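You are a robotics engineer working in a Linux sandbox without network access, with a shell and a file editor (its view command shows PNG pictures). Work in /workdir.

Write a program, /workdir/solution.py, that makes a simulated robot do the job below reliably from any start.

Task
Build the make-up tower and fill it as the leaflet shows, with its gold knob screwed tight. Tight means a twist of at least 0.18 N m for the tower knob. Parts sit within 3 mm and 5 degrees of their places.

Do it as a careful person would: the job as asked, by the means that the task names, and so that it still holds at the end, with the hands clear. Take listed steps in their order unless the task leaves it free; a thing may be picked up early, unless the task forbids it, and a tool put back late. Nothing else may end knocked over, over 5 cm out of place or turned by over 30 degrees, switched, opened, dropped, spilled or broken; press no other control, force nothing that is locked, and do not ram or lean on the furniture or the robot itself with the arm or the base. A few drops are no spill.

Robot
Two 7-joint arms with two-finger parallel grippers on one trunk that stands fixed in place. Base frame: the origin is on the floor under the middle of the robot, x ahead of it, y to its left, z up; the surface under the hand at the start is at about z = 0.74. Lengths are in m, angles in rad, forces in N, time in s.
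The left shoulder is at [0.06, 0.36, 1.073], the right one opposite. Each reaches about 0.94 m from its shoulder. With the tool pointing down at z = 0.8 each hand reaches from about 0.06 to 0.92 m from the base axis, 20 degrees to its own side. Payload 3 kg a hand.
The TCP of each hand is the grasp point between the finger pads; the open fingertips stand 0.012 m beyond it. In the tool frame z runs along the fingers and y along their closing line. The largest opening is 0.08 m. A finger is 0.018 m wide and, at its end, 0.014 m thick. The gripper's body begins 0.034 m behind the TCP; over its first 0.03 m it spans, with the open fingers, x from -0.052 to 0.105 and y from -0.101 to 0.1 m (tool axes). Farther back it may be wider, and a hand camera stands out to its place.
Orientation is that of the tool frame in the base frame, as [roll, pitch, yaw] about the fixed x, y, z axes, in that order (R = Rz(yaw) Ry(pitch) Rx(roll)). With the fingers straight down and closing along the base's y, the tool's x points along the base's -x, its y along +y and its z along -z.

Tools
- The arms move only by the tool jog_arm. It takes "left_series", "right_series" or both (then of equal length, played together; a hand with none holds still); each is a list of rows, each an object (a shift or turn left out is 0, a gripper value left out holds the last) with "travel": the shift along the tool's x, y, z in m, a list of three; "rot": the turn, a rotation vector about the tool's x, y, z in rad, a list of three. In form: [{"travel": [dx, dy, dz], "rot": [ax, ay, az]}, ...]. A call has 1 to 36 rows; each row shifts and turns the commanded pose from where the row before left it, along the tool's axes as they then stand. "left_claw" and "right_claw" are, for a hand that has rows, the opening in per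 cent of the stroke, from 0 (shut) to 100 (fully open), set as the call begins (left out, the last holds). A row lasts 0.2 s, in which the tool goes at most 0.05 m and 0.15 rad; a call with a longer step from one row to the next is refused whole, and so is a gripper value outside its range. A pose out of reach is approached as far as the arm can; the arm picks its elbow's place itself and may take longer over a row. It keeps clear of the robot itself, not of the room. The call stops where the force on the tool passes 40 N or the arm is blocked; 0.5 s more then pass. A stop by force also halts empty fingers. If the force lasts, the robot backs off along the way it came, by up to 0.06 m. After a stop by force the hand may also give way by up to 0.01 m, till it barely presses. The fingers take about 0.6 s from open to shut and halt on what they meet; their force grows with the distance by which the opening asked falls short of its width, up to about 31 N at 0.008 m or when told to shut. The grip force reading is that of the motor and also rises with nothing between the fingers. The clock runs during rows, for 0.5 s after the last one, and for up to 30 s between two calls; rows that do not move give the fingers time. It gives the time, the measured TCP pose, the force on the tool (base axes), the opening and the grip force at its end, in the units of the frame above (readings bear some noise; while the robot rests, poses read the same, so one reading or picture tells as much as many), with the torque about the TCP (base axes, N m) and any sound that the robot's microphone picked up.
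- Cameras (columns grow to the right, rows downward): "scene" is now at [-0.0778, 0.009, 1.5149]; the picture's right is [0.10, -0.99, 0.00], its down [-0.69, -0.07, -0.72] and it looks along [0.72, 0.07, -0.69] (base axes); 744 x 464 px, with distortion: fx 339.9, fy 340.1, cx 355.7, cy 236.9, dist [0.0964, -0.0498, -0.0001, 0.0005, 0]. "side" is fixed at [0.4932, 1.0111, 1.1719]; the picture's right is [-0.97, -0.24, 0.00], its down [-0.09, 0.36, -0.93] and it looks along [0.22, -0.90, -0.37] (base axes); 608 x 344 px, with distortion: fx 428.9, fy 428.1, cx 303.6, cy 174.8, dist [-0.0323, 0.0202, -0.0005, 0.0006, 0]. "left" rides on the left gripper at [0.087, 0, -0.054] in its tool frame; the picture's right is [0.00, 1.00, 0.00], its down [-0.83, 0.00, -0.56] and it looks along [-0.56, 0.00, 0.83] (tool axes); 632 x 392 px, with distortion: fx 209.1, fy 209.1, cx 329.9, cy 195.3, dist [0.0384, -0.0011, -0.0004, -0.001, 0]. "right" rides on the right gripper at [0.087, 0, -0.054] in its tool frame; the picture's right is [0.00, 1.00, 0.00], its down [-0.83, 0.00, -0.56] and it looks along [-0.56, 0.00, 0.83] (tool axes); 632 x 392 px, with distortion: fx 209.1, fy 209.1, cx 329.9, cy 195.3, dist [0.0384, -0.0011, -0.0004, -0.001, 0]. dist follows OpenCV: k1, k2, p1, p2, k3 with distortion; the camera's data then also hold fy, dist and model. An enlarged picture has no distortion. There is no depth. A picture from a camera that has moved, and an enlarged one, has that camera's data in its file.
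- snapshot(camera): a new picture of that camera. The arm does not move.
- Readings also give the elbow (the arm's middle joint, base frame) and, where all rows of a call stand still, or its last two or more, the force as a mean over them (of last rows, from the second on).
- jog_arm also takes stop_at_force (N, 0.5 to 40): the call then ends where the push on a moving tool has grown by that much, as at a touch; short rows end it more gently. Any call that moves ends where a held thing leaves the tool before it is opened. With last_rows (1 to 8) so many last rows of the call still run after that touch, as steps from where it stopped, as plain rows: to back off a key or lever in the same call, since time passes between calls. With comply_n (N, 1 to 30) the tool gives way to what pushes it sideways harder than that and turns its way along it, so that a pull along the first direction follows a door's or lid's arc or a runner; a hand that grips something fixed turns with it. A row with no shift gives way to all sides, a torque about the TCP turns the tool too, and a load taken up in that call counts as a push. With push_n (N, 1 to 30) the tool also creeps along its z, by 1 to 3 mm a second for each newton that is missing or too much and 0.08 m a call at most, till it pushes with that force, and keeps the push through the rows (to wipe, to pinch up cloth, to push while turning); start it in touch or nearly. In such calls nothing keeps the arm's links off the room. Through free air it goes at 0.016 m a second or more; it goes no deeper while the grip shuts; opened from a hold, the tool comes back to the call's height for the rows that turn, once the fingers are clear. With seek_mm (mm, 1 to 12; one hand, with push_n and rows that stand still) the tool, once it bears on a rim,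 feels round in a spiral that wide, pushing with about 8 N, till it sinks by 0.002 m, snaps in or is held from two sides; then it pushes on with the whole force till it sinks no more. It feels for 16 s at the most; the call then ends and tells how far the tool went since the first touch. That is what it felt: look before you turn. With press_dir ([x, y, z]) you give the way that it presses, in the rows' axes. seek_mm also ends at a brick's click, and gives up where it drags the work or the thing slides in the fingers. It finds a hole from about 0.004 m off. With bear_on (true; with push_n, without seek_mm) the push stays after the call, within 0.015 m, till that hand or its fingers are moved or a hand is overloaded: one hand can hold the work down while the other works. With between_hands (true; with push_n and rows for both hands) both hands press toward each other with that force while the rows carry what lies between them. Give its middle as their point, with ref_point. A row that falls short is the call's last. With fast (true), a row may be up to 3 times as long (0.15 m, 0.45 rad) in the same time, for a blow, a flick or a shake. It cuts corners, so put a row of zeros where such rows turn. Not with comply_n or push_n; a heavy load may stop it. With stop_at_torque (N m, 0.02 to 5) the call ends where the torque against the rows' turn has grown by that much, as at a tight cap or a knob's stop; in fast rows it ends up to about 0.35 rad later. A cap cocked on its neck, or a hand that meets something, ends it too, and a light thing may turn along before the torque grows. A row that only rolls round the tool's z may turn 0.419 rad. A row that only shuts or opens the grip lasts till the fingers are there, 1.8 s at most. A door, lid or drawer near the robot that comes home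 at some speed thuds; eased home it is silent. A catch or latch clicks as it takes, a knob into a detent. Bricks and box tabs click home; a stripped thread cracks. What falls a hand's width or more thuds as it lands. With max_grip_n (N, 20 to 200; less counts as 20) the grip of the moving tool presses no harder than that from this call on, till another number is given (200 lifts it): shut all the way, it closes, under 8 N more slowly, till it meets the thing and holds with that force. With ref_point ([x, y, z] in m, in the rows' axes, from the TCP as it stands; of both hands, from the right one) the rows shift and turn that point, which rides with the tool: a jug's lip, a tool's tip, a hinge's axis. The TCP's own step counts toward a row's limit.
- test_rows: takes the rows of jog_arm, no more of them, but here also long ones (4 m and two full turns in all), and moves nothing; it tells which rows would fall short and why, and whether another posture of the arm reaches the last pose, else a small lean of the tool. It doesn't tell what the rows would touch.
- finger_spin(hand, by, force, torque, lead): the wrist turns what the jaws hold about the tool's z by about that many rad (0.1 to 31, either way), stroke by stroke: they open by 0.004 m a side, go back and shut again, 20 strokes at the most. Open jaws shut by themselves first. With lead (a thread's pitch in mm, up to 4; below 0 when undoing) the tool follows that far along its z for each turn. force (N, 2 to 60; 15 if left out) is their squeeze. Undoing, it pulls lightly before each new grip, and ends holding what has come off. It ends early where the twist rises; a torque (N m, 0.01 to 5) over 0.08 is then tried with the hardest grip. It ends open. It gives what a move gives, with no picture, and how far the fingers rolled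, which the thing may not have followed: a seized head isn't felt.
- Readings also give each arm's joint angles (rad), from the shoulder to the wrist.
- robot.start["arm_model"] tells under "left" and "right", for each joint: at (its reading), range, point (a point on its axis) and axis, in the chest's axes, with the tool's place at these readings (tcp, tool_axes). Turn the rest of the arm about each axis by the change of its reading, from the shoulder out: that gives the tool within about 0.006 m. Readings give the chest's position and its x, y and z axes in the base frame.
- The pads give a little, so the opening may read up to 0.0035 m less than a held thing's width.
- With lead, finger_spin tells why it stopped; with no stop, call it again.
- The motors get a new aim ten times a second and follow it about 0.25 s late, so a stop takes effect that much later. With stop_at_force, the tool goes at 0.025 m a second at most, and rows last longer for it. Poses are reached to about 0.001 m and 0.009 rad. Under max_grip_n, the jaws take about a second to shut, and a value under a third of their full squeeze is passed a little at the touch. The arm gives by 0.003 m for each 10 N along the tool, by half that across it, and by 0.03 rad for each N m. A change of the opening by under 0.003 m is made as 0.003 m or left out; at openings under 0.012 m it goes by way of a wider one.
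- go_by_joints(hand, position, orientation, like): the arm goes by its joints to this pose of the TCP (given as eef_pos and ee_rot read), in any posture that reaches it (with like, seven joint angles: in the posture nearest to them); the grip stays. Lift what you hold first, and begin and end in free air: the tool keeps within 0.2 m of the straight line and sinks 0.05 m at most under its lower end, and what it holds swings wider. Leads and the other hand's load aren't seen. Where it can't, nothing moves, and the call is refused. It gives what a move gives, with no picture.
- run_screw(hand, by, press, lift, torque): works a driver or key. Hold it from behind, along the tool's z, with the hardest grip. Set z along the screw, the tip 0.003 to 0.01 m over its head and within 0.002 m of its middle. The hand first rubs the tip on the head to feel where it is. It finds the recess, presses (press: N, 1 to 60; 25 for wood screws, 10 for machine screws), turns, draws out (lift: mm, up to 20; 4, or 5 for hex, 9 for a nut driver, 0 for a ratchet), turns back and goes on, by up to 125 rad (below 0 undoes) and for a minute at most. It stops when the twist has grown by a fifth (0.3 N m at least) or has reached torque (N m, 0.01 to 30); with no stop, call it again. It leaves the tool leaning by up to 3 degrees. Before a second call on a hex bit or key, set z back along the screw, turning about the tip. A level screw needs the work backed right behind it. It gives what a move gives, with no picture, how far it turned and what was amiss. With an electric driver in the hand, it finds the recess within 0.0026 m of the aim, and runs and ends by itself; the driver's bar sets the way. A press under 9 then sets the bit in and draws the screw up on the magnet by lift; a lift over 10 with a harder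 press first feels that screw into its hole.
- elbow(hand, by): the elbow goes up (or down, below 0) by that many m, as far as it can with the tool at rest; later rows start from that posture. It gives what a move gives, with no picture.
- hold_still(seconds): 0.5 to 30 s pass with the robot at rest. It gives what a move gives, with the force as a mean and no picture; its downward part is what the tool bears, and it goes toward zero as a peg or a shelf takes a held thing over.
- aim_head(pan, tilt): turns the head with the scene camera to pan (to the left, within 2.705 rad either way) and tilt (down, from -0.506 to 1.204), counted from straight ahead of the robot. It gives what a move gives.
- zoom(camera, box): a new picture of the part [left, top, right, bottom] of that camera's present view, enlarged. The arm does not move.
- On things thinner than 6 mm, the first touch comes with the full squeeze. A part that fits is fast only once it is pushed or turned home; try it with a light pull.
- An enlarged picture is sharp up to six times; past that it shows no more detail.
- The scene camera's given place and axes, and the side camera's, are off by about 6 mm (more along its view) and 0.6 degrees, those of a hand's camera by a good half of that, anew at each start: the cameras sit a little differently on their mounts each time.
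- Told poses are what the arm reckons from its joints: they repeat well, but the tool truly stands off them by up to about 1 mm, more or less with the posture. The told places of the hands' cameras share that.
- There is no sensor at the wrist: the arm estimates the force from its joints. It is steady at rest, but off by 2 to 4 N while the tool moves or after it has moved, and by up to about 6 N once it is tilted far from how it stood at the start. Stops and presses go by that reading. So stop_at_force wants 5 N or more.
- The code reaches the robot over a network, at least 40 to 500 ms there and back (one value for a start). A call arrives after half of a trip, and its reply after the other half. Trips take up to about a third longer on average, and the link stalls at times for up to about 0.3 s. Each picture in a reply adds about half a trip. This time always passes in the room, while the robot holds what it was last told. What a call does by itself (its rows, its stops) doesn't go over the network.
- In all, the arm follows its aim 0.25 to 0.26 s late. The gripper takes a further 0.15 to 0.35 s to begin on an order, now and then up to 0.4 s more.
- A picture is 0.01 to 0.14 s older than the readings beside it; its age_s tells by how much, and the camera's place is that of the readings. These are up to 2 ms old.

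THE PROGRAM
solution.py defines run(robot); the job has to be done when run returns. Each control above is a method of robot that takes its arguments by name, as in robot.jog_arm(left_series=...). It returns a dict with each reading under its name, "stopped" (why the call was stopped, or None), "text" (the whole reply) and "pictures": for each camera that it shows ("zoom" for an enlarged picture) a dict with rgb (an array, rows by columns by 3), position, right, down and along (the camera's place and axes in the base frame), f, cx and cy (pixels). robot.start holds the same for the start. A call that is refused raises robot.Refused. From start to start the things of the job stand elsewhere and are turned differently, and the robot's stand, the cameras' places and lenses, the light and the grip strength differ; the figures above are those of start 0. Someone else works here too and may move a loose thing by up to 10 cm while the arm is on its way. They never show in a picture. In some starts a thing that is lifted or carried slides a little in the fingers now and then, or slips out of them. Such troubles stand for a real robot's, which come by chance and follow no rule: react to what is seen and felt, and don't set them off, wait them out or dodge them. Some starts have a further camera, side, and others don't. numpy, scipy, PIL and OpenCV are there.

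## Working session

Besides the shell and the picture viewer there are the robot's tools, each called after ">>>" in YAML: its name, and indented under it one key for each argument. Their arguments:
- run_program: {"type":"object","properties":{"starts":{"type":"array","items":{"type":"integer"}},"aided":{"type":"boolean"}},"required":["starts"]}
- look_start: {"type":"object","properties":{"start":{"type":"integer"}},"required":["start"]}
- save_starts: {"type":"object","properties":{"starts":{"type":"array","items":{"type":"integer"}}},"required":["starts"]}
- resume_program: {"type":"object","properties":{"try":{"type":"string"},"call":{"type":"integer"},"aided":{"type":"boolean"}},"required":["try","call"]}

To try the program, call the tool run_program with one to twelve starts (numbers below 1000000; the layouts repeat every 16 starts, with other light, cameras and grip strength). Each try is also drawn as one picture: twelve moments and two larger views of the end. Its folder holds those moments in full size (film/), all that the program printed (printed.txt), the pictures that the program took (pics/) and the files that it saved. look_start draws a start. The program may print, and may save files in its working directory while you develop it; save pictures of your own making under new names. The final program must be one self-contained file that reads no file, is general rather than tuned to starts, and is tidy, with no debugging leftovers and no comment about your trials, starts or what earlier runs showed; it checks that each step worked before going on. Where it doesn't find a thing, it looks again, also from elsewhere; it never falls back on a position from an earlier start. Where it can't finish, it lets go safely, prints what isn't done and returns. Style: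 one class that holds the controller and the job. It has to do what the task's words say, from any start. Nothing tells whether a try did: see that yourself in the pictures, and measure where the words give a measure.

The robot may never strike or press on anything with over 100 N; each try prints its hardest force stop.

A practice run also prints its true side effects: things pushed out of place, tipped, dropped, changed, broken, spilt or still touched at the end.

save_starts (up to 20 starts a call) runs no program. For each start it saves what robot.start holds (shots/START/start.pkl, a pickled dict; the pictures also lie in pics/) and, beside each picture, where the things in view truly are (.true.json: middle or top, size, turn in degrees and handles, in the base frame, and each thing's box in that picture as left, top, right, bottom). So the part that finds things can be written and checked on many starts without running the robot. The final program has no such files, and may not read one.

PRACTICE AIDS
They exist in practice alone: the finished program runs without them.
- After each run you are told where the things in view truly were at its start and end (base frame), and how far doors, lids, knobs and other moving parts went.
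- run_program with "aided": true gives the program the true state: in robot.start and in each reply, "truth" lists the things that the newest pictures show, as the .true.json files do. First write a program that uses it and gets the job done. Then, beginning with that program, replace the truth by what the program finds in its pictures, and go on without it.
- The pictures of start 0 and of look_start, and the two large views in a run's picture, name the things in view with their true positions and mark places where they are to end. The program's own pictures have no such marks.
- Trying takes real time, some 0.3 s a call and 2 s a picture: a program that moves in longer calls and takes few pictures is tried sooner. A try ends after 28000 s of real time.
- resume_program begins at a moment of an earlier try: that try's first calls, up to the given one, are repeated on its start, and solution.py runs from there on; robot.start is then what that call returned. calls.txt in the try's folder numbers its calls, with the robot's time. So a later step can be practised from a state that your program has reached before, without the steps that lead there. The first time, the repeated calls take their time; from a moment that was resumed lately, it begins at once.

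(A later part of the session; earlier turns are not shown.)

```bash
cd /workdir; cat src/b_vision.py
```

```text
# ------------------------------------------------------------------ pictures

def make_view(picture, hand):
    """A picture of a hand's camera, with the tool's pose and opening at that moment."""
    return Record(hand=hand, tool=hand.tool, gap=hand.gap, paints=None,
                  image=cv2.GaussianBlur(picture['rgb'].astype(np.float32), (0, 0), 0.8),
                  focal=picture['f'], centre=np.array([picture['cx'], picture['cy']]) - 0.5)


def camera_of(view):
    return view.tool @ view.hand.mount


def project(view, points):
    """Pixels and depths of points; those behind the camera land far outside the picture."""
    seen = apply(inverse(camera_of(view)), points)
    depth = np.maximum(seen[..., 2], 1e-3)
    return seen[..., :2] / depth[..., None] * view.focal + view.centre, depth


def inside(view, pixels, border=0):
    rows, columns = view.image.shape[:2]
    return ((pixels >= border) & (pixels <= [columns - 1 - border, rows - 1 - border])).all(-1)


def lookup(view, table, pixels, layers=Ellipsis):
    """The entries of a per-pixel table at the pixels, which are kept within the picture."""
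    rows, columns = view.image.shape[:2]
    index = np.clip(pixels + 0.5, 0, [columns - 1, rows - 1]).astype(int)
    return table[index[..., 1], index[..., 0], layers]


def paints_of(view):
    """For each pixel and paint: 1 where the colour is that paint's, down to -1 where it is not."""
    if view.paints is None:
        red, green, blue = np.moveaxis(np.log((view.image + 6) / (view.hand.table_colour + 6)), -1, 0)
        features = (red + green + blue) / 3, red - green, green - blue
        layers = []
        for ranges in PAINTS.values():
            miss = sum((np.clip(value, *span) - value) ** 2 / scale ** 2
                       for value, span, scale in zip(features, ranges, (0.2, 0.05, 0.05)))
            layers.append(2 * np.exp(-miss) - 1)
        view.paints = np.stack(layers, -1).astype(np.float32)
    return view.paints


def silhouette(view, bodies, grow=0.0):
    """A mask of the pixels that the bodies (solids with a pose) cover, grown by so many mm."""
    mask = np.zeros(view.image.shape[:2], np.uint8)
    for solids, pose in bodies:
        for solid in solids:
            pixels, depth = project(view, apply(pose, corners(solid)))
            if depth.min() > 5:
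                hull = cv2.convexHull(np.round(pixels).astype(np.int32))
                cv2.fillConvexPoly(mask, hull, 1)
                cv2.polylines(mask, [hull], True, 1, 1 + int(2 * grow * view.focal / depth.mean()))
    return mask.astype(bool)


def own_hand(view):
    return hand_solids(view.gap), view.tool


def body_of(thing):
    return thing.model.solids, thing.pose


def unhidden(view, points, bodies):
    """Which points none of the bodies hides from the view."""
    seen, eye = np.ones(len(points), bool), camera_of(view)[:3, 3]
    for solids, pose in bodies:
        back = inverse(pose)
        seen[seen] = ~blocked(solids, apply(back, points[seen]), apply(back, eye))
    return seen


def visible(view, points, bodies):
    """Which points lie in the picture and are hidden neither by the bodies nor by the hand."""
    seen = inside(view, project(view, points)[0], 4)
    seen[seen] = unhidden(view, points[seen], [own_hand(view), *bodies])
    return seen


def in_front(view, shape, pose, others):
    """The bodies of those other things that may hide some of a part from this view."""
    eye = camera_of(view)[:3, 3]

    def cone(model_, pose_):
        ray = apply(pose_, UP * model_.height / 2) - eye
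        length = np.linalg.norm(ray)
        return ray / length, np.arcsin(min(1, np.hypot(model_.radius, model_.height / 2) / length))

    ray, spread = cone(shape, pose)
    cones = [cone(other.model, other.pose) for other in others]
    return [body_of(other) for other, (other_ray, other_spread) in zip(others, cones)
            if np.arccos(np.clip(ray @ other_ray, -1, 1)) < spread + other_spread]


# ------------------------------------------------------------------ fitting a model's edges

def grazing_points(centre, radius, eye):
    """Where the eye's rays touch a circle."""
    toward = eye - centre
    spread = np.arccos(min(1, radius / max(np.hypot(*toward), 1e-6)))
    return centre + polar(radius, np.arctan2(toward[1], toward[0]) + np.array([-spread, spread]))


def edge_samples(view, shape, pose, others):
    """The points, tangents and signs of a part's edges that the view shows."""
    eye = apply(inverse(pose), camera_of(view)[:3, 3])
    rows = [shape.edges]
    for solid in shape.solids:
        if solid.outline:
            rows += [line((x, y, solid.z0), (x, y, solid.z1), count=3 + int((solid.z1 - solid.z0) / 5))
                     for x, y in grazing_points(solid.at, solid.radius, eye[:2])]
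    for *centre, radius in shape.shoulders:
        rows += [line((x, -1.5, z), (x, 1.5, z)) for x, z in grazing_points(np.array(centre), radius, eye[::2])]
    rows = np.vstack(rows)
    points = apply(pose, rows[:, :3])
    seen = visible(view, points, [(shape.solids, pose), *in_front(view, shape, pose, others)])
    return points[seen], rows[seen, 3:6] @ pose[:3, :3].T, rows[seen, 6]


def edges_in_picture(view, points, tangents):
    """The pixels of edge samples, their normals in the picture and the pixels to a millimetre there."""
    pixels, depth = project(view, points)
    along = project(view, points + 0.1 * tangents)[0] - pixels
    normals = along[:, ::-1] * [1, -1] / (np.linalg.norm(along, axis=1, keepdims=True) + 1e-9)
    return pixels, normals, view.focal / np.median(depth)


def edge_slopes(view, pixels, normals, signs, reach):
    """The picture's slope along each sample's normal, in half pixels out to reach on both sides."""
    steps = np.arange(-round(reach) - 1.5, round(reach) + 1.51, 0.5)
    across = normals[:, None] * steps[None, :, None]
    profile = 0
    for aside in (-1.5, 0, 1.5):
        at = ((pixels + aside * normals[:, ::-1] * [-1, 1])[:, None] + across).astype(np.float32)
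        profile = profile + cv2.remap(view.image, at, None, cv2.INTER_CUBIC, borderMode=cv2.BORDER_REPLICATE) / 3
    change = profile[:, 2:] - profile[:, :-2]
    return steps[1:-1], np.linalg.norm(change, axis=2) * (change.sum(2) * signs[:, None] >= 0)


def common_shift(view, pixels, normals, signs, reach):
    """The shift in the picture, up to reach pixels, that lays most of the samples onto edges."""
    steps, slope = edge_slopes(view, pixels, normals, signs, reach)
    spacing = max(1.0, reach / 12)
    merit = cv2.blur(np.sqrt(np.minimum(slope, 40)).astype(np.float32), (1 + 2 * int(spacing), 1))
    axis = np.arange(-int(reach / spacing), int(reach / spacing) + 1) * spacing
    shifts = lattice(axis, axis)
    shifts = shifts[np.linalg.norm(shifts, axis=1) <= reach]
    index = np.round(2 * (shifts @ normals.T - steps[0])).astype(int)
    return shifts[merit[np.arange(len(pixels)), index].sum(1).argmax()]


def nearest_edges(view, pixels, normals, signs, reach):
    """For each sample, the offset along its normal to the likeliest edge, and that edge's contrast."""
    steps, slope = edge_slopes(view, pixels, normals, signs, reach)
    before, middle, after, steps = slope[:, :-2], slope[:, 1:-1], slope[:, 2:], steps[1:-1]
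    peaks = (middle >= after) & (middle > before) & (middle > 3)
    merit = peaks * np.sqrt(middle) * np.exp(-0.5 * (steps / (0.6 * reach)) ** 2)
    best = np.arange(len(pixels)), merit.argmax(1)
    bend = np.minimum(before[best] - 2 * middle[best] + after[best], -1e-6)
    return steps[best[1]] + 0.25 * np.clip((before[best] - after[best]) / bend, -1, 1), middle[best] * peaks[best]


def edge_equations(view, points, tangents, signs, reach):
    """Matches edge samples within reach (mm). Gives how each match's offset (pixels) changes with a
    shift of its point, the offsets, their weights and whether each sample lies on an edge."""
    pixels, normals, scale = edges_in_picture(view, points, tangents)
    shift = common_shift(view, pixels, normals, signs, min(reach * scale, 90)) if reach > 2 else np.zeros(2)
    play = np.clip(min(reach, 2) * scale, 2, 20)
    own, contrast = nearest_edges(view, pixels + shift, normals, signs, play)
    offsets = own + normals @ shift
    in_camera = np.c_[normals * view.focal, -((pixels - view.centre) * normals).sum(1)] / project(view, points)[1][:, None]
    weights = 4 * np.minimum(contrast / 15, 1) / (1 + (own / (0.3 * play)) ** 2)
    on_edge = (contrast > 0) & (np.abs(offsets) < max(1.0, 0.35 * scale))
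    return in_camera @ camera_of(view)[:3, :3].T, offsets, weights, on_edge


def twist_rows(gradients, points, pose):
    """How the offsets change with a shift and a turn of the points, in the axes of the pose."""
    return np.hstack([gradients @ pose[:3, :3], np.cross(points - pose[:3, 3], gradients) @ pose[:3, :3]])


def twisted(pose, twist):
    return pose @ pose_of(twist[:3], rotation_of(twist[3:]))


def fit_edges(shape, pose, views, others, freedom, reaches=(3, 2, 1.2, 0.7, 0.5), frame=None):
    """Moves a model onto the edges in the views. freedom is the expected spread of the shift and the
    turn in the axes of frame (the base's, at the part). Gives the pose, the share of the visible
    edge samples that lie on edges, and their number."""
    frame = pose_of(pose[:3, 3]) if frame is None else frame
    relative, twist = inverse(frame) @ pose, np.zeros(6)
    stiffness = 1 / (np.array(freedom, float) + 1e-6) ** 2
    on_edge = []
    for reach in reaches:
        matrix, vector, on_edge = np.diag(stiffness), -stiffness * twist, []
        for view in views:
            points, tangents, signs = edge_samples(view, shape, pose, others)
            if len(points) > 3:
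                gradients, offsets, weights, hits = edge_equations(view, points, tangents, signs, reach)
                rows = twist_rows(gradients, points, twisted(frame, twist))
                matrix, vector = matrix + rows.T @ (rows * weights[:, None]), vector + rows.T @ (weights * offsets)
                on_edge += list(hits)
        twist = twist + np.linalg.solve(matrix, vector)
        pose = twisted(frame, twist) @ relative
    return Record(pose=pose, support=np.mean(on_edge) if on_edge else 0.0, count=len(on_edge))


def apparent_move(view, shape, pose, new_pose):
    """The farthest that a part's edges move across themselves in the view between two poses, in mm."""
    points, tangents, _ = edge_samples(view, shape, pose, [])
    pixels, normals, _ = edges_in_picture(view, points, tangents)
    moved, depth = project(view, apply(new_pose @ inverse(pose), points))
    return np.abs(((moved - pixels) * normals).sum(1) * depth / view.focal).max()


def finger_edges(view):
    """The outline of the two dark pads, but for their gripping sides."""
    rows = []
    for side in (-1, 1):
        inner, outer = side * (view.gap / 2 + 1), side * (view.gap / 2 + 9.5)
        rows += [line((8.8, inner, 9.4), (8.8, outer - side, 9.4), sign=side, count=8),
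                 line((8.8, outer, 9.4), (8.8, outer, -5.7), sign=side, count=12),
                 line((-8.8, outer - 2 * side, -5.55), (-8.8, inner, -5.55), sign=side, count=6)]
    rows = np.vstack(rows)
    return apply(view.tool, rows[:, :3]), rows[:, 3:6] @ view.tool[:3, :3].T, rows[:, 6]


def fit_mount(hand, finger_views, views, shape, pose, others, reaches):
    """Finds how a hand's camera sits on its mount, from the pads and from one part seen from several
    sides; the arm's own small error is left free for each side. Sets hand.mount and gives the
    part's pose and the least share of edge samples that lie on edges in a view."""
    spread = [5, 5, 5, 0.008, 0.008, 0.008, 10, 10, 2, 0.001, 0.001, 0.1] + [0.25] * 3 * len(views)
    stiffness, state = 1 / np.array(spread) ** 2, np.zeros(len(spread))
    error = inverse(hand.told_mount) @ hand.mount
    state[:6] = *error[:3, 3], *vector_of(error[:3, :3])
    for reach in reaches:
        matrix, vector, support = np.diag(stiffness), -stiffness * state, []
        for i, view in enumerate([*views, *finger_views]):
            own = slice(12 + 3 * i, 15 + 3 * i)
            part = shifted(twisted(pose, state[6:12]), state[own]) if i < len(views) else None
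            points, tangents, signs = finger_edges(view) if part is None else edge_samples(view, shape, part, others)
            if len(points) < 4:
                continue
            gradients, offsets, weights, hits = edge_equations(view, points, tangents, signs, reach)
            rows = np.zeros((len(points), len(state)))
            rows[:, :6] = -twist_rows(gradients, points, camera_of(view))
            if part is not None:
                rows[:, 6:12], rows[:, own] = twist_rows(gradients, points, part), gradients
            matrix, vector = matrix + rows.T @ (rows * weights[:, None]), vector + rows.T @ (weights * offsets)
            support.append(hits.mean())
        state = state + np.linalg.solve(matrix, vector)
        hand.mount = twisted(hand.told_mount, state[:6])
    return Record(pose=twisted(pose, state[6:12]), support=min(support))


def rough_mount(hand, finger_views):
    """Shifts hand.mount so that it lays the pads' outlines best onto the views."""
    samples = [finger_edges(view) for view in finger_views]

    def merit(shift):
        hand.mount, total = hand.told_mount @ pose_of(shift), 0
        for view, (points, tangents, signs) in zip(finger_views, samples):
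            pixels, normals, scale = edges_in_picture(view, points, tangents)
            total += np.sqrt(edge_slopes(view, pixels, normals, signs, scale)[1].max(1)).sum()
        return total

    sideways, along = np.arange(-10, 10.1, 2), np.arange(-18, 18.1, 3)
    hand.mount = hand.told_mount @ pose_of(max(lattice(sideways, sideways, along), key=merit))


# ------------------------------------------------------------------ finding parts by their colours

def table_colour(views):
    """The colour that most of the work area has in these views."""
    spots = lattice(np.arange(560, 950, 10.0), np.arange(-500, 500, 10.0), [TABLE_Z])
    colours = np.vstack([lookup(view, view.image, project(view, spots[visible(view, spots, [])])[0]) for view in views])
    tints = np.diff(np.log(colours + 6), axis=1)
    common = np.median(tints, axis=0)
    for width in (0.08, 0.05, 0.03):
        alike = np.linalg.norm(tints - common, axis=1) < width
        common = tints[alike].mean(0)
    return colours[alike].mean(0)


def skin_samples(view, shape, pose, others=()):
    """The visible points of a part's surface, their paints and the area that each shows to the view."""
    points, normals = apply(pose, shape.skin[:, :3]), shape.skin[:, 3:6] @ pose[:3, :3].T
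    rays = camera_of(view)[:3, 3] - points
    areas = shape.skin[:, 6] * (normals * rays).sum(1) / np.linalg.norm(rays, axis=1)
    seen = areas > 0.2 * shape.skin[:, 6]
    bodies = [(shape.solids, pose), *in_front(view, shape, pose, others)]
    seen[seen] = unhidden(view, (points + 0.3 * normals)[seen], bodies)
    return points[seen], shape.skin[seen, 7].astype(int), areas[seen]


def explained(view, things):
    """The pixels that the hand covers or that show one of the things in its own colours."""
    mask = silhouette(view, [own_hand(view)], 1)
    for thing in things:
        covered = silhouette(view, [body_of(thing)], 1.5)
        colours = paints_of(view)[covered]
        foreign = np.delete(colours, [PAINT_INDEX['table'], *thing.model.paints], axis=1).max(1)
        mask[covered] |= foreign < np.maximum(0.3, colours[:, thing.model.paints].max(1) + 0.3)
    return mask


def colour_scores(shape, pose, shifts, views, masks):
    """How well a part's colours, and those of the table round it, match at each shift of the pose.
    Masked pixels tell nothing either way."""
    middle = shifts.mean(0)
    pose, shifts = shifted(pose, middle), shifts - middle
    outward = np.c_[polar(1, cell_centres(0, TURN, TURN / 20)), np.zeros(20)]
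    hull = apply(pose, shape.hull)
    halo = hull[(hull @ outward.T).argmax(0)] + 7 * outward
    halo[:, 2] = TABLE_Z
    total, evidence = np.zeros(len(shifts)), np.full(len(shifts), 0.3)
    for view, mask in zip(views, masks):
        points, paints, areas = skin_samples(view, shape, pose)
        if not len(points):
            continue
        weights = areas / np.sqrt(np.bincount(paints, areas)[paints])
        weights /= weights.sum()
        ring = halo[unhidden(view, halo, [(shape.solids, pose)]) & (hull[:, 2].min() < TABLE_Z + 3)]
        points, paints = np.vstack([points, ring]), np.r_[paints, np.full(len(ring), PAINT_INDEX['table'])]
        weights = np.r_[weights, np.full(len(ring), 0.02)]
        pixels = project(view, points + shifts[:, None])[0]
        telling = weights / weights.sum() * (inside(view, pixels) & ~lookup(view, mask, pixels))
        total += (telling * lookup(view, paints_of(view), pixels, paints)).sum(1)
        evidence += telling.sum(1)
    return total / evidence


def colour_votes(shape, points, views, masks):
    """How many of the views show one of a part's paints at each point, less those that show something else."""
    votes = np.zeros(len(points))
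    for view, mask in zip(views, masks):
        pixels = project(view, points)[0]
        votes += lookup(view, paints_of(view)[..., shape.paints].max(-1), pixels) * (inside(view, pixels) & ~lookup(view, mask, pixels))
    return votes


def best_apart(points, scores, apart, most):
    """The indices of the points with the highest scores that lie well apart."""
    scores, best = np.array(scores, float), []
    while len(best) < most and np.isfinite(scores).any():
        best.append(scores.argmax())
        scores[np.linalg.norm(points - points[best[-1]], axis=1) < apart] = -np.inf
    return best


def likely_places(shape, stances, area, views, masks, most):
    """Poses where a standing part may be, the likeliest first. stances are its poses at the origin."""
    step = 8.0 if shape.radius > 60 else 4.0
    spots = lattice(*[np.arange(low, high, step) for low, high in area], [0.0])
    seeds = spots[colour_votes(shape, spots + apply(stances[0], shape.centre), views, masks) > 0.3]
    blocks = np.unique(seeds // 100, axis=0, return_inverse=True)[1].ravel()
    poses, scores = [], []
    for stance, block in product(stances, np.unique(blocks)):
        shifts = seeds[blocks == block]
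        for score, shift in zip(colour_scores(shape, stance, shifts, views, masks), shifts):
            if score > 0.05:
                poses.append(shifted(stance, shift))
                scores.append(score)
    return [poses[i] for i in best_apart(np.array([pose[:3, 3] for pose in poses]), scores, 16, most)]


def likely_spots(shape, points, views, masks, most):
    """Those of the points round which the views show the most of a part's paints."""
    votes = colour_votes(shape, points, views, masks)
    points, votes = points[votes > 1], votes[votes > 1]
    clusters = cKDTree(points).query_ball_point(points, 20) if len(points) else []
    scores = [(votes[cluster] ** 2).sum() for cluster in clusters]
    return [np.average(points[clusters[i]], 0, votes[clusters[i]] ** 2) for i in best_apart(points, scores, 60, most)]


ON_TABLE = (6, 6, 0.2, 0.001, 0.001, 0.15)


def fit_turned(shape, pose, turns, views, others, reaches):
    """The best of the fits that begin at these turns of a standing part."""
    fits = [fit_edges(shape, pose @ pose_of(rotation=about_z(turn)), views, others, ON_TABLE, reaches) for turn in turns]
    return max(fits, key=lambda fit: fit.support)


def fit_any_turn(shape, pose, views, others):
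    """Fits a part whose turn about the vertical is known roughly or not at all."""
    span, step = {0: 0, QUARTER: QUARTER}.get(shape.period, 0.4), min(0.3, 12 / shape.radius)
    pose = fit_turned(shape, pose, cell_centres(-span / 2, span / 2, step), views, others, (8, 2, 1.2)).pose
    if shape.period:
        pose = fit_turned(shape, pose, np.linspace(-step, step, 7) / 2, views, others, (2, 1.2)).pose
    return fit_edges(shape, pose, views, others, ON_TABLE)


def colour_score(shape, pose, views, masks):
    return colour_scores(shape, pose, np.zeros((1, 3)), views, masks)[0]


def attitudes_of(shape, step=0.4):
    """Rotations, about a step apart, that cover the ways in which a part can lie. Wide parts stay upright."""
    leans = np.linspace(0, np.pi, 1 + 2 * round(QUARTER / step))
    spins = cell_centres(0, shape.period, step if shape.period > QUARTER else QUARTER / 2)
    return [about_z(yaw) @ rotation_of([0, angle, 0]) @ about_z(spin) for angle in (leans if shape.radius < 40 else leans[:2])
            for yaw in cell_centres(0, TURN, step / max(np.sin(angle), 1e-6)) for spin in spins]


def fit_any_attitude(shape, spot, views, masks, others):
    """Fits a part that lies in any way near a spot: first its colours, ever more finely, then its edges."""
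    def best_shift(centre, rotation, reach, count):
        pose = pose_of(centre - rotation @ shape.centre, rotation)
        shifts = lattice(*[np.linspace(-reach, reach, count)] * 3)
        shifts[:, 2] = np.maximum(shifts[:, 2], TABLE_Z - apply(pose, shape.hull)[:, 2].min())
        scores = colour_scores(shape, pose, shifts, views, masks)
        return Record(score=scores.max(), centre=centre + shifts[scores.argmax()], rotation=rotation)

    guesses = sorted((best_shift(spot, rotation, 18, 7) for rotation in attitudes_of(shape)), key=lambda guess: -guess.score)
    fits = []
    for guess in guesses[:10]:
        for angle in (0.2, 0.1, 0.05):
            for axis in np.eye(3):
                guess = max((best_shift(guess.centre, rotation_of(turn * axis) @ guess.rotation, 20 * angle, 3)
                             for turn in (0, -angle, angle)), key=lambda option: option.score)
        frame = pose_of(guess.centre, guess.rotation)
        freedom = (4, 4, 4, 0.1, 0.1, 0.2 * (shape.period > 0))
        fits.append(fit_edges(shape, frame @ pose_of(-shape.centre), views, others, freedom, (3, 2, 2, 2, 1.2, 0.7, 0.5), frame))
        fits[-1].colour = colour_score(shape, fits[-1].pose, views, masks)
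    return max(fits, key=lambda fit: fit.colour + fit.support)


def is_convincing(fit):
    return fit.colour > 0.1 and fit.support > 0.4 and fit.colour + fit.support > 0.9


# ------------------------------------------------------------------ the table as a map

MAP_AREA = ((450, 1150), (-800, 850))
MAP_STEP = 5.0
MAP_SHAPE = tuple(int((high - low) / MAP_STEP) for low, high in MAP_AREA)
MAP_CELLS = lattice(*[cell_centres(low, high, MAP_STEP) for low, high in MAP_AREA], [TABLE_Z])


def strange_cells(view, things):
    """For each cell of the map: whether the view shows bare table there, and whether it shows
    something that is none of the things."""
    pixels = project(view, MAP_CELLS)[0]
    telling = inside(view, pixels, 2) & ~lookup(view, explained(view, things), pixels)
    bare = lookup(view, paints_of(view), pixels, PAINT_INDEX['table']) > -0.5
    return (telling & bare).reshape(MAP_SHAPE), (telling & ~bare).reshape(MAP_SHAPE)


def opened(cells, size):
    return cv2.morphologyEx(cells.astype(np.uint8), cv2.MORPH_OPEN, np.ones((size, size), np.uint8)).astype(bool)


def map_table(views, things):
    """Gives the cells that are table, and those of them on which something foreign stands."""
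    bare, strange = np.any([strange_cells(view, things) for view in views], axis=0)
    _, labels, stats, _ = cv2.connectedComponentsWithStats(opened(bare, 3).astype(np.uint8))
    largest = labels == 1 + stats[1:, cv2.CC_STAT_AREA].argmax()
    top = np.zeros(MAP_SHAPE, np.uint8)
    cv2.fillConvexPoly(top, cv2.convexHull(cv2.findNonZero(largest.astype(np.uint8))), 1)
    known = np.zeros(len(MAP_CELLS), bool)
    for thing in things:
        known |= np.linalg.norm((MAP_CELLS - apply(thing.pose, thing.model.centre))[:, :2], axis=1) < thing.model.radius + 20
    return top.astype(bool), opened(top.astype(bool) & strange & ~bare & ~known.reshape(MAP_SHAPE), 4)
```

```bash
cd /workdir; cat src/c_room.py; cat dev/devlog.py; cat dev/dg.py dev/sub.py dev/rl.py
```

```text
# ------------------------------------------------------------------ room for the hands

FINGERS_DOWN = np.diag([-1.0, 1.0, -1.0])
FOREIGN_HEIGHT = 300.0
ROW_SHIFT, ROW_TURN = 45.0, 0.135


def tool_axes(yaw, tilt=0.0):
    """Fingers down and closing along the level direction yaw + 90 degrees, then tilted about that."""
    return about_z(yaw) @ rotation_of([0, -tilt, 0]) @ FINGERS_DOWN


def wrist_of(hand, tool):
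    """The wrist's middle, and the direction from there out to the tool's axis."""
    on_axis = tool[:3, 3] - 207 * tool[:3, 2]
    outward = on_axis - hand.shoulder
    outward = outward - (outward @ tool[:3, 2]) * tool[:3, 2]
    outward /= np.linalg.norm(outward)
    return on_axis - 88 * outward, outward


def spare_reach(hand, tool):
    return 717 - np.linalg.norm(wrist_of(hand, tool)[0] - hand.shoulder)


def wrist_roll(hand, tool):
    """The last joint's angle from the middle of its range, anticlockwise as seen from above."""
    outward = wrist_of(hand, tool)[1] @ tool[:3, :3]
    return wrap(np.arctan2(-outward[1], -outward[0]) + hand.side * QUARTER / 2)


def wound_heading(hand, tool):
    """The tool's heading, counted on so that the wrist's stop never lies between two such headings."""
    x, y, _ = tool[:3, 3] - hand.shoulder
    near = np.arctan2(y, x) + wrist_roll(hand, tool) - hand.side * QUARTER / 2
    return near + wrap(heading(tool) - near)


def between(hand, start, goal, shares):
    """Poses on the straight way from one tool pose to another."""
    first, last = wound_heading(hand, start), wound_heading(hand, goal)
    upright = about_z(-first) @ start[:3, :3]
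    tipping = vector_of(upright.T @ about_z(-last) @ goal[:3, :3])
    return [pose_of(start[:3, 3] + share * (goal[:3, 3] - start[:3, 3]),
                    about_z(first + share * (last - first)) @ upright @ rotation_of(share * tipping)) for share in shares]


def rows_needed(hand, start, goal, row_shift=ROW_SHIFT):
    first, last = wound_heading(hand, start), wound_heading(hand, goal)
    tipping = np.linalg.norm(vector_of(start[:3, :3].T @ about_z(first - last) @ goal[:3, :3]))
    return max(distance(start, goal) / row_shift, (abs(last - first) + tipping) / ROW_TURN)


def paced(hand, way, row_shift=ROW_SHIFT):
    """The poses, a row apart, in which the tool follows a way with a gentle start and stop."""
    marks = np.cumsum([0] + [rows_needed(hand, *leg, row_shift) + 1e-9 for leg in zip(way, way[1:])])
    count = 1 if marks[-1] < 0.4 else int(np.ceil(marks[-1])) + 2
    speeds = np.minimum(1, np.minimum(1 + np.arange(count), count - np.arange(count)) / 2.5)
    places = np.interp(np.cumsum(speeds) / speeds.sum() * marks[-1], marks, np.arange(len(way)))
    legs = np.minimum(places.astype(int), len(way) - 2)
    return [between(hand, way[leg], way[leg + 1], [place - leg])[0] for place, leg in zip(places, legs)]


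def box_points(xs, ys, zs, step):
    axes = [np.linspace(low, high, 1 + int(np.ceil(abs(high - low) / step))) for low, high in (xs, ys, zs)]
    points = lattice(*axes)
    return points[((points == points.min(0)) | (points == points.max(0))).any(1)]


def hand_points(gap, step=5.0):
    """Points on the outside of a hand with its camera, in the tool frame."""
    fingers = [box_points((-width, width), (side * gap / 2, side * (gap / 2 + depth)), zs, step)
               for side in (-1, 1) for width, depth, zs in ((9, 14, (-8, 12)), (10.5, 21, (-20, -8)), (10.5, 27, (-34, -20)))]
    body = [box_points(*box, 2 * step) for box in (
        ((-22, 22), (-102, 102), (-48, -34)), ((-30, 30), (-106, 106), (-100, -48)), ((-53, -22), (-45, 45), (-70, -44)),
        ((45, 70), (-30, 30), (-70, -43)), ((70, 106), (-30, 30), (-90, -49)))]
    flange = box_points((-45, 45), (-45, 45), (-190, -110), 5 * step)
    return np.vstack([*fingers, *body, flange])


def arm_points(hand, tool, points):
    """A hand's points in the base frame, with the underside of its wrist."""
    wrist = wrist_of(hand, tool)[0]
    return np.vstack([apply(tool, points), wrist + lattice((-50, 0, 50), (-50, 0, 50), [-65])])


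def uprights(things):
    """The things as upright walls: rows of the two ends on the table, the half thickness and the top."""
    rows = []
    for thing in things:
        for solid in thing.model.solids:
            top = apply(thing.pose, corners(solid))[:, 2].max()
            if solid.round and solid.hole > 50:
                rim = apply(thing.pose, np.c_[polar((solid.radius + solid.hole) / 2, np.linspace(0, TURN, 21)), np.full(21, solid.z1)])
                rows += [[*first[:2], *second[:2], 3.5, max(first[2], second[2])] for first, second in zip(rim, rim[1:])]
            elif solid.round:
                ends = apply(thing.pose, np.array([[*solid.at, solid.z0], [*solid.at, solid.z1]]))
                rows.append([*ends[0, :2], *ends[1, :2], solid.radius, top])
            else:
                middle = apply(thing.pose, solid.axes @ (solid.low + solid.high) / 2)[:2]
                halves = (thing.pose[:3, :3] @ solid.axes * (solid.high - solid.low) / 2).T[:, :2]
                longest, across, _ = sorted(halves, key=np.linalg.norm, reverse=True)
                strips = cell_centres(-1, 1, 10 / max(np.linalg.norm(across), 5))
                for centre in middle + strips[:, None] * across:
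                    rows.append([*(centre - longest), *(centre + longest), np.linalg.norm(across) / len(strips), top])
    return np.array(rows).reshape(-1, 6)


def foreign_uprights(cells):
    """The outline of whatever else stands on the table, as tall posts."""
    outlines = cv2.findContours(cells.astype(np.uint8), cv2.RETR_EXTERNAL, cv2.CHAIN_APPROX_NONE)[0]
    spots = [MAP_CELLS.reshape(*MAP_SHAPE, 3)[row, column, :2] for outline in outlines for column, row in outline[::3, 0]]
    return np.array([[*spot, *spot, 10, TABLE_Z + FOREIGN_HEIGHT] for spot in spots]).reshape(-1, 6)


def beyond_table_ends(table):
    """The cells to the left and right of the table, where a wall or furniture may stand."""
    near = cv2.dilate(table.astype(np.uint8), np.ones((21, 21), np.uint8)).astype(bool)
    return ~near & (np.abs(MAP_CELLS[:, 1]) > 600).reshape(MAP_SHAPE)


def sideways_gaps(points, walls):
    """The level distance from each point to each wall."""
    span = walls[:, 2:4] - walls[:, :2]
    x, y = points[:, :1] - walls[:, 0], points[:, 1:2] - walls[:, 1]
    along = np.clip((x * span[:, 0] + y * span[:, 1]) / ((span ** 2).sum(1) + 1e-9), 0, 1)
    return np.hypot(x - along * span[:, 0], y - along * span[:, 1]) - walls[:, 4]


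def walls_near(points, walls, margin):
    middle = (points.min(0) + points.max(0))[None] / 2
    return walls[sideways_gaps(middle, walls)[0] < np.linalg.norm((points - middle)[:, :2], axis=1).max() + margin]


def clearance(points, walls, most=15.0):
    """How far the points are from the walls, here and all the way straight up."""
    walls = walls_near(points, walls[walls[:, 5] > points[:, 2].min() - most], most)
    if not len(walls):
        return most
    points = points[points[:, 2] < walls[:, 5].max() + most]
    beside, above = sideways_gaps(points, walls), points[:, 2:] - walls[:, 5]
    return np.where((beside > 0) & (above > 0), np.hypot(beside, above), np.maximum(beside, above)).min(initial=most)


def lift_needed(points, walls, floor, margin=14.0):
    """How far the points must rise to pass over the walls and to stay above the floor."""
    walls = walls_near(points, walls, margin)
    rise = (walls[:, 5] + margin - points[:, 2:])[sideways_gaps(points, walls) < margin]
    return rise.max(initial=floor - points[:, 2].min())


def awkwardness(hand, tool, points, walls):
    """What a pose costs a hand in room, reach and roll; infinite where it cannot be taken."""
    spare = min(spare_reach(hand, tool), spare_reach(hand, shifted(tool, UP * max(30, 900 - tool[2, 3]))))
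    roll = abs(wrist_roll(hand, tool))
    if spare < 8 or roll > 2.6:
        return np.inf
    points = arm_points(hand, tool, points)
    behind_fingers = (points - tool[:3, 3]) @ tool[:3, 2] < -30
    room = min(clearance(points, walls), points[behind_fingers, 2].min() - TABLE_Z)
    if room < 2.5 or points[:, 2].min() < TABLE_Z - 1:
        return np.inf
    return (15 - room) / 4 + max(0, 40 - spare) / 15 + 0.15 * roll ** 2


def arch_over(heights):
    """The lowest curve without dips that passes over evenly spaced heights."""
    arch = np.array(heights, float)
    for first in range(len(arch)):
        for last in range(first + 2, len(arch)):
            arch[first:last + 1] = np.maximum(arch[first:last + 1], np.linspace(heights[first], heights[last], last - first + 1))
    return arch


# ------------------------------------------------------------------ the leaflet

def step_of(kind, parent, places, depth, beyond=4.0, proud=2.0):
    """Parts of this kind go to the places on the parent and slide home by depth. They are pushed toward
    a point beyond that, and may then stand proud of their place by so much."""
    return Record(kind=kind, parent=parent, places=places, depth=depth, beyond=beyond, proud=proud)


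STEPS = [
    step_of('pot', 'base', [pose_of((*at, 12)) for at in RINGS], 7),
    step_of('divider', 'base', [pose_of((*polar(65.9, turn), 12), about_z(turn)) for turn in AXES], 10.3),
    step_of('column', 'base', [pose_of((0, 0, 12))], 22),
    step_of('large tier', 'base', [pose_of((0, 0, 82))], 18),
    step_of('bottle', 'large tier', [pose_of((*at, 5.3)) for at in RINGS], 10.5, 1.5),
    step_of('small tier', 'large tier', [pose_of((0, 0, 62))], 42),
    step_of('knob', 'large tier', [pose_of((0, 0, 92))], 11, 1, 13),
    step_of('lipstick', 'small tier', [pose_of((*at, 5)) for at in CUPS], 11, 1.5),
]
COUNTS = {'base': 1, 'large tier': 1, 'small tier': 1, 'rack': 1, 'divider': 4, 'column': 1, 'pot': 4,
          'lipstick': 4, 'bottle': 4, 'knob': 1}


def hold_of(height, width, flat=None, at=(0, 0), squeeze=200):
    """Where a part is gripped: how high on it, the width and place of what the fingers close on,
    the axis across its faces if that is flat, and the hardest squeeze that it bears, in N."""
    return Record(height=height, width=width, flat=flat, at=at, squeeze=squeeze, opening=max(width + 9, 16),
                  points=hand_points(max(width + 9, 16)))


# Holds of standing parts; the height is that of the fingertips.
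HOLDS = {'base': hold_of(21.8, 16, 'y'), 'pot': hold_of(20, 43, squeeze=20), 'divider': hold_of(24, 4, 'y'),
         'column': hold_of(49, 32), 'large tier': hold_of(65, 16, 'y'), 'bottle': hold_of(38.5, 16, squeeze=28),
         'small tier': hold_of(16.8, 30), 'knob': hold_of(3, 29), 'lipstick': hold_of(47.5, 20, squeeze=28)}
# Holds off the middle, by which a part that stands too far away is fetched nearer.
FETCHING_HOLDS = {'small tier': hold_of(6.5, 26, at=CUPS[0]), 'large tier': hold_of(7.5, 33.4, at=RINGS[0])}
# Holds of fallen parts; the height is that at which the pads touch.
FALLEN_HOLDS = {
    'base': [hold_of(29, 16, axis) for axis in 'xy'],
    'pot': [hold_of(height, 43, squeeze=20) for height in (10, 20, 32)] + [hold_of(20, 40, 'z', squeeze=20)],
    'divider': [hold_of(height, 70, 'x') for height in (8, 20, 32)] + [hold_of(height, 4, 'y') for height in (10, 35)],
    'column': [hold_of(height, 32) for height in (15, 35, 58)],
    'large tier': [hold_of(77, 16, axis) for axis in 'xy'],
    'bottle': [hold_of(height, width, squeeze=28) for height, width in ((10, 27), (22, 27), (32, 27), (48, 16))] + [hold_of(27, 54, 'z', squeeze=28)],
    'small tier': [hold_of(25, 30)],
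    'knob': [hold_of(height, 29) for height in (5, 10, 15)] + [hold_of(11, 22, 'z')],
    'lipstick': [hold_of(height, 20, squeeze=28) for height in (12, 34, 54)] + [hold_of(34, 68, 'z', squeeze=28)],
}
LYING_COST = 25
TILTS = [0, 0.2, -0.2, 0.4, -0.4, 0.6, -0.6, 0.8, -0.8, 1.0, -1.0]

# How far a fit may shift and turn a part, in mm and rad.
STANDING = (6, 6, 0.3, 0.001, 0.001, 0.15)
STANDING_HIGH = (6, 6, 0.5, 0.002, 0.002, 0.1)
STANDING_STILL = (1, 1, 0.2, 0.001, 0.001, 0.01)
TWISTED = (3, 3, 0.5, 0.003, 0.003, 0.05)
SEATED = (1, 1, 0.5, 0.01, 0.01, 0.05)
HELD = (0.1, 0.1, 2, 0.003, 0.03, 0.02)


def make_thing(kind, pose):
    return Record(kind=kind, model=MODELS[kind], pose=pose, parent=None)


def stances_of(shape):
    """The upright poses at the table's origin in which a part is looked for."""
    lopsided = shape.period > QUARTER or shape is MODELS['small tier']
    return [pose_of(UP * TABLE_Z, about_z(turn)) for turn in (cell_centres(0, shape.period, 0.3) if lopsided else [0])]


def has_fallen(thing):
    return lean(thing.pose) > 0.1


def shows_turn(thing):
    """Whether a turn about the vertical changes how a thing looks."""
    return thing.model.period > 0 or np.sin(lean(thing.pose)) > 0.3


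def sits_at(thing, place):
    """Whether a part is where it belongs, and upright and turned as it should be."""
    turn = wrap(heading(thing.pose) - heading(place), thing.model.period) if thing.model.period else 0
    return distance(thing.pose, place) < 3 and lean(thing.pose) < 0.07 and abs(turn) < 0.085


def grips_of(shape, hold, tilt):
    """The different tool poses, in the part's frame, in which the fingers can close on a hold with this tilt."""
    height = hold.height + 12 * np.cos(tilt) + 9 * abs(np.sin(tilt))
    span = 0.1 if hold.flat or not shape.period else TURN if any(hold.at) else shape.period
    grips = [pose_of((*hold.at, height), tool_axes(yaw, tilt)) for yaw in np.arange(0, span - 0.01, TURN / 24)]
    walls = uprights([Record(model=shape, pose=np.eye(4))])
    return [grip for grip in grips if clearance(apply(grip, hold.points), walls) > 0.3]


def centred(hold, grip):
    """A part's pose in the tool frame once the fingers have closed on it and lined it up."""
    at, closing = np.array([*hold.at, hold.height]), grip[1, :3]
    lined_up = np.round(closing) if hold.flat else closing * [1, 1, 0]
    rotation = grip[:3, :3] @ rotation_of(np.cross(lined_up, closing))
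    return pose_of(apply(grip, at) * [1, 0, 1] - rotation @ at, rotation)


def turns_of(shape):
    """The turns about its own axis after which a part fits its place again."""
    return [pose_of(rotation=about_z(turn)) for turn in np.arange(0, TURN - 0.01, shape.period or TURN / 24)]


def standing_options(thing, goals, fetching):
    """The ways to take a standing part to one of the goals. Each has a cost, a hold, a grip, and the
    part's alike poses to choose from where it is taken and where it is put."""
    turns = turns_of(thing.model)
    takes, puts = [thing.pose @ turn for turn in turns], [goal @ turn for goal in goals for turn in turns]
    holds = [(HOLDS[thing.kind], 0)] + [(hold, 6) for kind, hold in FETCHING_HOLDS.items() if fetching and kind == thing.kind]
    return [Record(cost=cost + 8 * abs(tilt), hold=hold, grip=grip, takes=takes, puts=puts)
            for (hold, cost), tilt in product(holds, TILTS if fetching or thing.kind != 'knob' else [0])
            for grip in grips_of(thing.model, hold, tilt)]


def closing_lines(thing, hold):
    """The nearly level directions along which the fingers can close on a hold of a fallen part."""
    axis = thing.pose[:3, 'xyz'.index(hold.flat or 'z')]
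    if hold.flat:
        lines = [axis, -axis]
    else:
        across = np.cross(axis, UP + [1e-6, 0, 0])
        lines = [rotation_of(turn * axis) @ across / np.linalg.norm(across) for turn in np.arange(0, TURN, TURN / 12)]
    return [closing for closing in lines if abs(closing[2]) < (0.6 if hold.flat else 0.3)]


def fallen_grips(thing, hold):
    """Tool poses in the frame of a fallen part, each with a cost. The part may lie off the pads'
    middle, toward their lowest corner, so that the fingers keep above what it lies on."""
    outside = np.vstack([thing.model.hull, thing.model.skin[:, :3]])
    for closing, tilt in product(closing_lines(thing, hold), np.arange(-1.1, 1.11, 0.1)):
        yaw, roll = np.arctan2(-closing[0], closing[1]), np.arcsin(closing[2])
        axes = about_z(yaw) @ rotation_of([roll, 0, 0]) @ tool_axes(0, tilt)
        corner = np.array([9 * np.clip(3 * tilt, -1, 1), 0, 12])
        for share in (0, 0.3, 0.55, 0.87) if hold.width == 70 else (0, 0.3, 0.55):
            grip = inverse(thing.pose) @ pose_of(apply(thing.pose, UP * hold.height) - axes @ (share * corner), axes)
            x, y, z = apply(inverse(grip), outside).T
            if z.min() > -31 and np.abs(y[(np.abs(x) < 10) & (z < 13)]).max(initial=0) < hold.width / 2 + 1:
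                yield 2 * share + 4 * tilt ** 2 + abs(hold.height - thing.model.centre[2]) / 60, grip


def settings_down(thing, hold, grip, spots):
    """The ways to set a part down on one of the spots with this grip, as a cost and the part's poses: upright;
    or leaning, if it is squat enough to settle; or else lying with its top toward the robot, to be stood up later."""
    leans = [(0, 0)] + [(side * 0.3, 3) for side in (-1, 1) if thing.kind in ('pot', 'knob')]
    if thing.model.radius < 40 and hold.flat != 'y':
        leans += [(side * (QUARTER + off), LYING_COST + 5 * abs(off)) for side in (-1, 1) for off in (0, -0.3, 0.3)]
    upright = np.arctan2(-grip[2, 0], -grip[2, 2])
    for tilt, cost in [(0, LYING_COST)] if hold.flat == 'z' else [(wrap(upright + angle), cost) for angle, cost in leans]:
        rotation = tool_axes(0, tilt) @ grip[:3, :3].T
        stance = pose_of((*-(rotation @ thing.model.centre)[:2], -(thing.model.hull @ rotation[2]).min()), rotation)
        if abs(tilt) < 1.15 and apply(stance @ grip, hold.points)[:, 2].min() > 0:
            stances = [pose_of(rotation=about_z(turn)) @ stance for turn in np.arange(0, TURN, TURN / 16)]
            yield cost + 4 * tilt ** 2, [spot @ stance for spot in spots for stance in stances if cost < LYING_COST or stance[0, 2] < -0.7]


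def fallen_options(thing, spots):
    """The ways to take a fallen part and set it down on one of the spots, the cheapest first."""
    options = [Record(cost=cost + extra, hold=hold, grip=grip, takes=[thing.pose], puts=puts)
               for hold in FALLEN_HOLDS[thing.kind] for cost, grip in fallen_grips(thing, hold)
               for extra, puts in settings_down(thing, hold, grip, spots)]
    return sorted(options, key=lambda option: option.cost)


import pickle, time, atexit
class Dev:
    def __init__(s): s.log=[]; s.t=0; s.n=0; s.calls=0; s.stop=True; s.lines=[]
    def begin(s,robot):
        np.set_printoptions(suppress=True,linewidth=200,precision=2)
        s.f=open('log.txt','w'); s.pk=open('fits.pkl','wb'); s.t0=time.time()
        for name in ('jog_arm','zoom','hold_still','finger_spin','test_rows'):
            def wrapped(fn=getattr(robot,name),**kw):
                s.calls+=1; r=fn(**kw); s.t=r.get('time',s.t) or s.t
                if 'zoom' in r.get('pictures',{}): r['pictures']['zoom']['call']=s.calls
                return r
            setattr(robot,name,wrapped)
    def say(s,*a):
        print(f'[{s.calls} {s.t:.0f}'+(f' real {time.time()-s.t0:.0f}]' if a[0]=='PICK' else ']'),*[f'{x:.2f}' if isinstance(x,float) else x for x in a],file=s.f); s.f.flush()
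    def dump(s,**d): pickle.dump(dict(d,call=s.calls),s.pk); s.pk.flush()
    def view(s,v): return dict(hand=v.hand.name,tool=v.tool,gap=v.gap,mount=v.hand.mount,focal=v.focal,centre=v.centre,call=v.call,colour=v.hand.table_colour)
    def jog(s,b,hand,goal,n,opt):
        e=inverse(goal)@hand.tool
        s.say('  jog',hand.name[0],n,goal[:3,3].round(),'err',(hand.tool-goal)[:3,3],(1000*vector_of(e[:3,:3])).round(),'F',np.array(b.reply[hand.name+'_force']),'gap',hand.gap,{k[-4:]:round(v,1) for k,v in opt.items()},b.reply['stopped'] or '')
    def fit(s,b,tag,thing,views,fit,frame=None):
        R=(frame if frame is not None else pose_of(rotation=about_z(heading(views[-1].tool))))[:3,:3]
        s.say(' ',tag,thing.kind,'d',(fit.pose-thing.pose)[:3,3]@R,(1000*vector_of(fit.pose[:3,:3]@thing.pose[:3,:3].T)@R).round(),'z',fit.pose[2,3],'sup',float(fit.support),fit.count)
        s.dump(tag=tag,kind=thing.kind,before=thing.pose,pose=fit.pose,support=fit.support,views=[s.view(v) for v in views],others=[(t.kind,t.pose) for t in b.in_sight(thing)])
    def around(s,thing,score):
        if score<0.15: s.say('  around',thing.kind,thing.pose[:2,3].round(),float(score))
    def adopt(s,kind,fits,likely,last):
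        if likely:
            b=max(likely,key=lambda f:f.colour+f.support); s.lines.append(f'{kind[:3]}{b.colour*100:.0f}/{b.support*100:.0f}'); fits=[f for f in fits if f is not b]
        if fits and (last or not likely):
            b=max(fits,key=lambda f:f.colour+f.support); s.lines.append(f'({"" if likely else kind[:3]}{b.colour*100:.0f}/{b.support*100:.0f})')
    def survey(s,b,views):
        s.say('survey',' '.join(s.lines),'missing',{k:b.missing(k) for k in COUNTS if b.missing(k)}); s.lines=[]
        s.dump(tag='survey',views=[s.view(v) for v in views],loose=[(t.kind,t.pose) for t in b.loose],tower=[(t.kind,t.pose) for t in b.tower])
    def fallen(s,b,kind,spot,views,fit):
        s.say('NOTE fallen',kind,spot.round(),'->',fit.pose[:3,3].round(1),'axis',fit.pose[:3,2],'col',float(fit.colour),'sup',float(fit.support),fit.count)
        s.dump(tag='fallen',kind=kind,spot=spot,pose=fit.pose,views=[s.view(v) for v in views],others=[(t.kind,t.pose) for t in b.in_sight()])
    def map(s,b,table,foreign): s.dump(tag='map',table=table,foreign=foreign)
    def plan(s,b,p):
        s.say('PICK',p.thing.kind,p.hand.name,p.take[:3,3].round(),'->',p.put[:3,3].round(),'h',p.hold.height,p.hold.flat,'leans',float(lean(p.take)),float(lean(p.put)),'tools',float(lean(p.take@p.grip@np.diag([1,-1,-1,1]))),float(lean(p.put@p.grip@np.diag([1,-1,-1,1]))),'cost',float(p.cost),'tilt',float(np.arccos(np.clip(-p.grip[2,2],-1,1))),'yaws',float(heading(p.take@p.grip)),float(heading(p.put@p.grip)))
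    def press(s,b,hand,goal):
        now=hand.tool@hand.grip; R=about_z(heading(hand.tool))
        s.say(' PRESS',hand.part.kind,(now-goal)[:3,3]@R,(1000*vector_of(now[:3,:3]@goal[:3,:3].T)@R).round(),'F',np.array(b.reply[hand.name+'_force'])@R)
    def setback(s,b,e):
        s.say('SETBACK',e); s.dump(tag='state',loose=[(t.kind,t.pose) for t in b.loose],tower=[(t.kind,t.pose) for t in b.tower],foreign=b.foreign,free=b.free_cells,hands=[(h.tool,h.part and h.part.kind,h.grip) for h in b.hands]); s.n+=1
        if s.n>DEV_SETBACKS: globals()['MOST_SETBACKS_IN_A_ROW']=0
DEV=Dev(); DEV_SETBACKS=15
_make_view=make_view
def make_view(picture,hand):
    v=_make_view(picture,hand); v.call=picture.get('call'); return v
import sys,glob,re
W=int(sys.argv[2]) if len(sys.argv)>2 else 0
for d in sorted(glob.glob(f'/workdir/runs/{sys.argv[1]}*')):
    L=open(d+'/log.txt').read().splitlines(); out=[]; last=None
    for i,l in enumerate(L):
        c=l[1:].split()[0] if l.startswith('[') else ''
        if ' PICK ' in l:
            m=re.search(r'PICK (\w+)( tier)? (\w).*leans (\S+) (\S+) tools (\S+) (\S+)',l); a,b,t,u=map(float,m.groups()[3:])
            out.append(f' {m[1][:3]}{m[3].upper()}'+(f'{{{a:.1f}>{b:.1f},{t:.1f}>{u:.1f}}}' if a>.1 else f'~{t:.1f}' if t>.05 else ''))
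        elif ' PRESS ' in l:
            z=float(re.search(r'PRESS [a-z ]+\[([^\]]*)\]',l)[1].split()[2]); out.append(f'({z:.1f})' if abs(z)>1.2 else '.')
        elif 'SLID' in l: out.append(f'<SLID@{c}>')
        elif 'SETBACK' in l:
            s=l[l.index('SETBACK')+8:][:50]
            out.append(f'\n  !{c} {s}' if s!=last else f' !{c}'); last=s
        elif 'NOTE fallen' in l: m=re.search(r'fallen ([a-z ]+) \[.*-> \[(.*?)\] axis \[(.*?)\] col (\S+) sup (\S+)',l); out.append(f' [F{c} {m[1][:3]} '+','.join(f'{float(x):.0f}' for x in m[2].split())+f' z{float(m[3].split()[2]):.1f} {m[4]}/{m[5]}]')
        elif 'NOTE twists' in l: out.append(' tw'+re.sub(' +',' ',re.search(r'twists (\[.*?\])',l)[1]))
        elif 'NOTE inspect' in l: out.append(' min '+min(l.split()[4:],key=lambda s:int(s[3:])))
        elif '] spin' in l: out.append(' sp'+re.search(r'rolled: (\d+)',l)[1])
    print(d.split('/')[-1][4:],''.join(out))
def sub(p,a,b,n=1):
    s=open(p).read(); assert a in s,(p,a); open(p,'w').write(s.replace(a,b,n))
def cut(p,a,b,new):
    s=open(p).read(); i=s.index(a); j=s.index(b,i) if b else len(s); open(p,'w').write(s[:i]+new+s[j:])
A,B,C,D=[f'/workdir/src/{f}.py' for f in ('a_shapes','b_vision','c_room','d_job')]
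exec(open('/workdir/dev/off.py').read())
import glob,json,os
from PIL import Image
class Run:
    def __init__(s,name):
        s.d=glob.glob(f'/workdir/runs/{name}')[0]; s.L=[]; f=open(s.d+'/fits.pkl','rb')
        while True:
            try: s.L.append(pickle.load(f))
            except Exception: break
        calls=[l.split() for l in open(s.d+'/calls.txt')]; z=[int(c[0]) for c in calls if c and c[0].isdigit() and 'zoom' in c]
        pics=sorted(glob.glob(s.d+'/pics/*_zoom.png'),key=lambda p:int(os.path.basename(p).split('_')[0])); s.pic=dict(zip(z,pics)); s.H=newhands()
    def view(s,d):
        h=s.H[d['hand']]; h.mount=d['mount']; h.table_colour=d['colour']; h.tool=d['tool']; h.gap=d['gap']; rgb=np.array(Image.open(s.pic[d['call']]).convert('RGB'))
        v=make_view(dict(rgb=rgb,f=d['focal'],cx=d['centre'][0]+.5,cy=d['centre'][1]+.5,call=d['call']),h); v.rgb=rgb; return v
    def at(s,call,tag=None): return [e for e in s.L if e['call']==call and tag in(None,e['tag'])][0]
    def show(s,e,i=-1,r=16):
        v=s.view(e['views'][i]); t=make_thing(e['kind'],e['pose']); im=v.rgb.copy()
        P,T,sg=edge_samples(v,t.model,t.pose,[make_thing(*o) for o in e['others']])
        if len(P)>3:
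            for u,h in zip(project(v,P)[0],edge_equations(v,P,T,sg,0.5)[3]): cv2.circle(im,tuple(np.round(u*16).astype(int)),r,(0,200,255) if h else (255,0,0),-1,cv2.LINE_AA,4)
        return im
```

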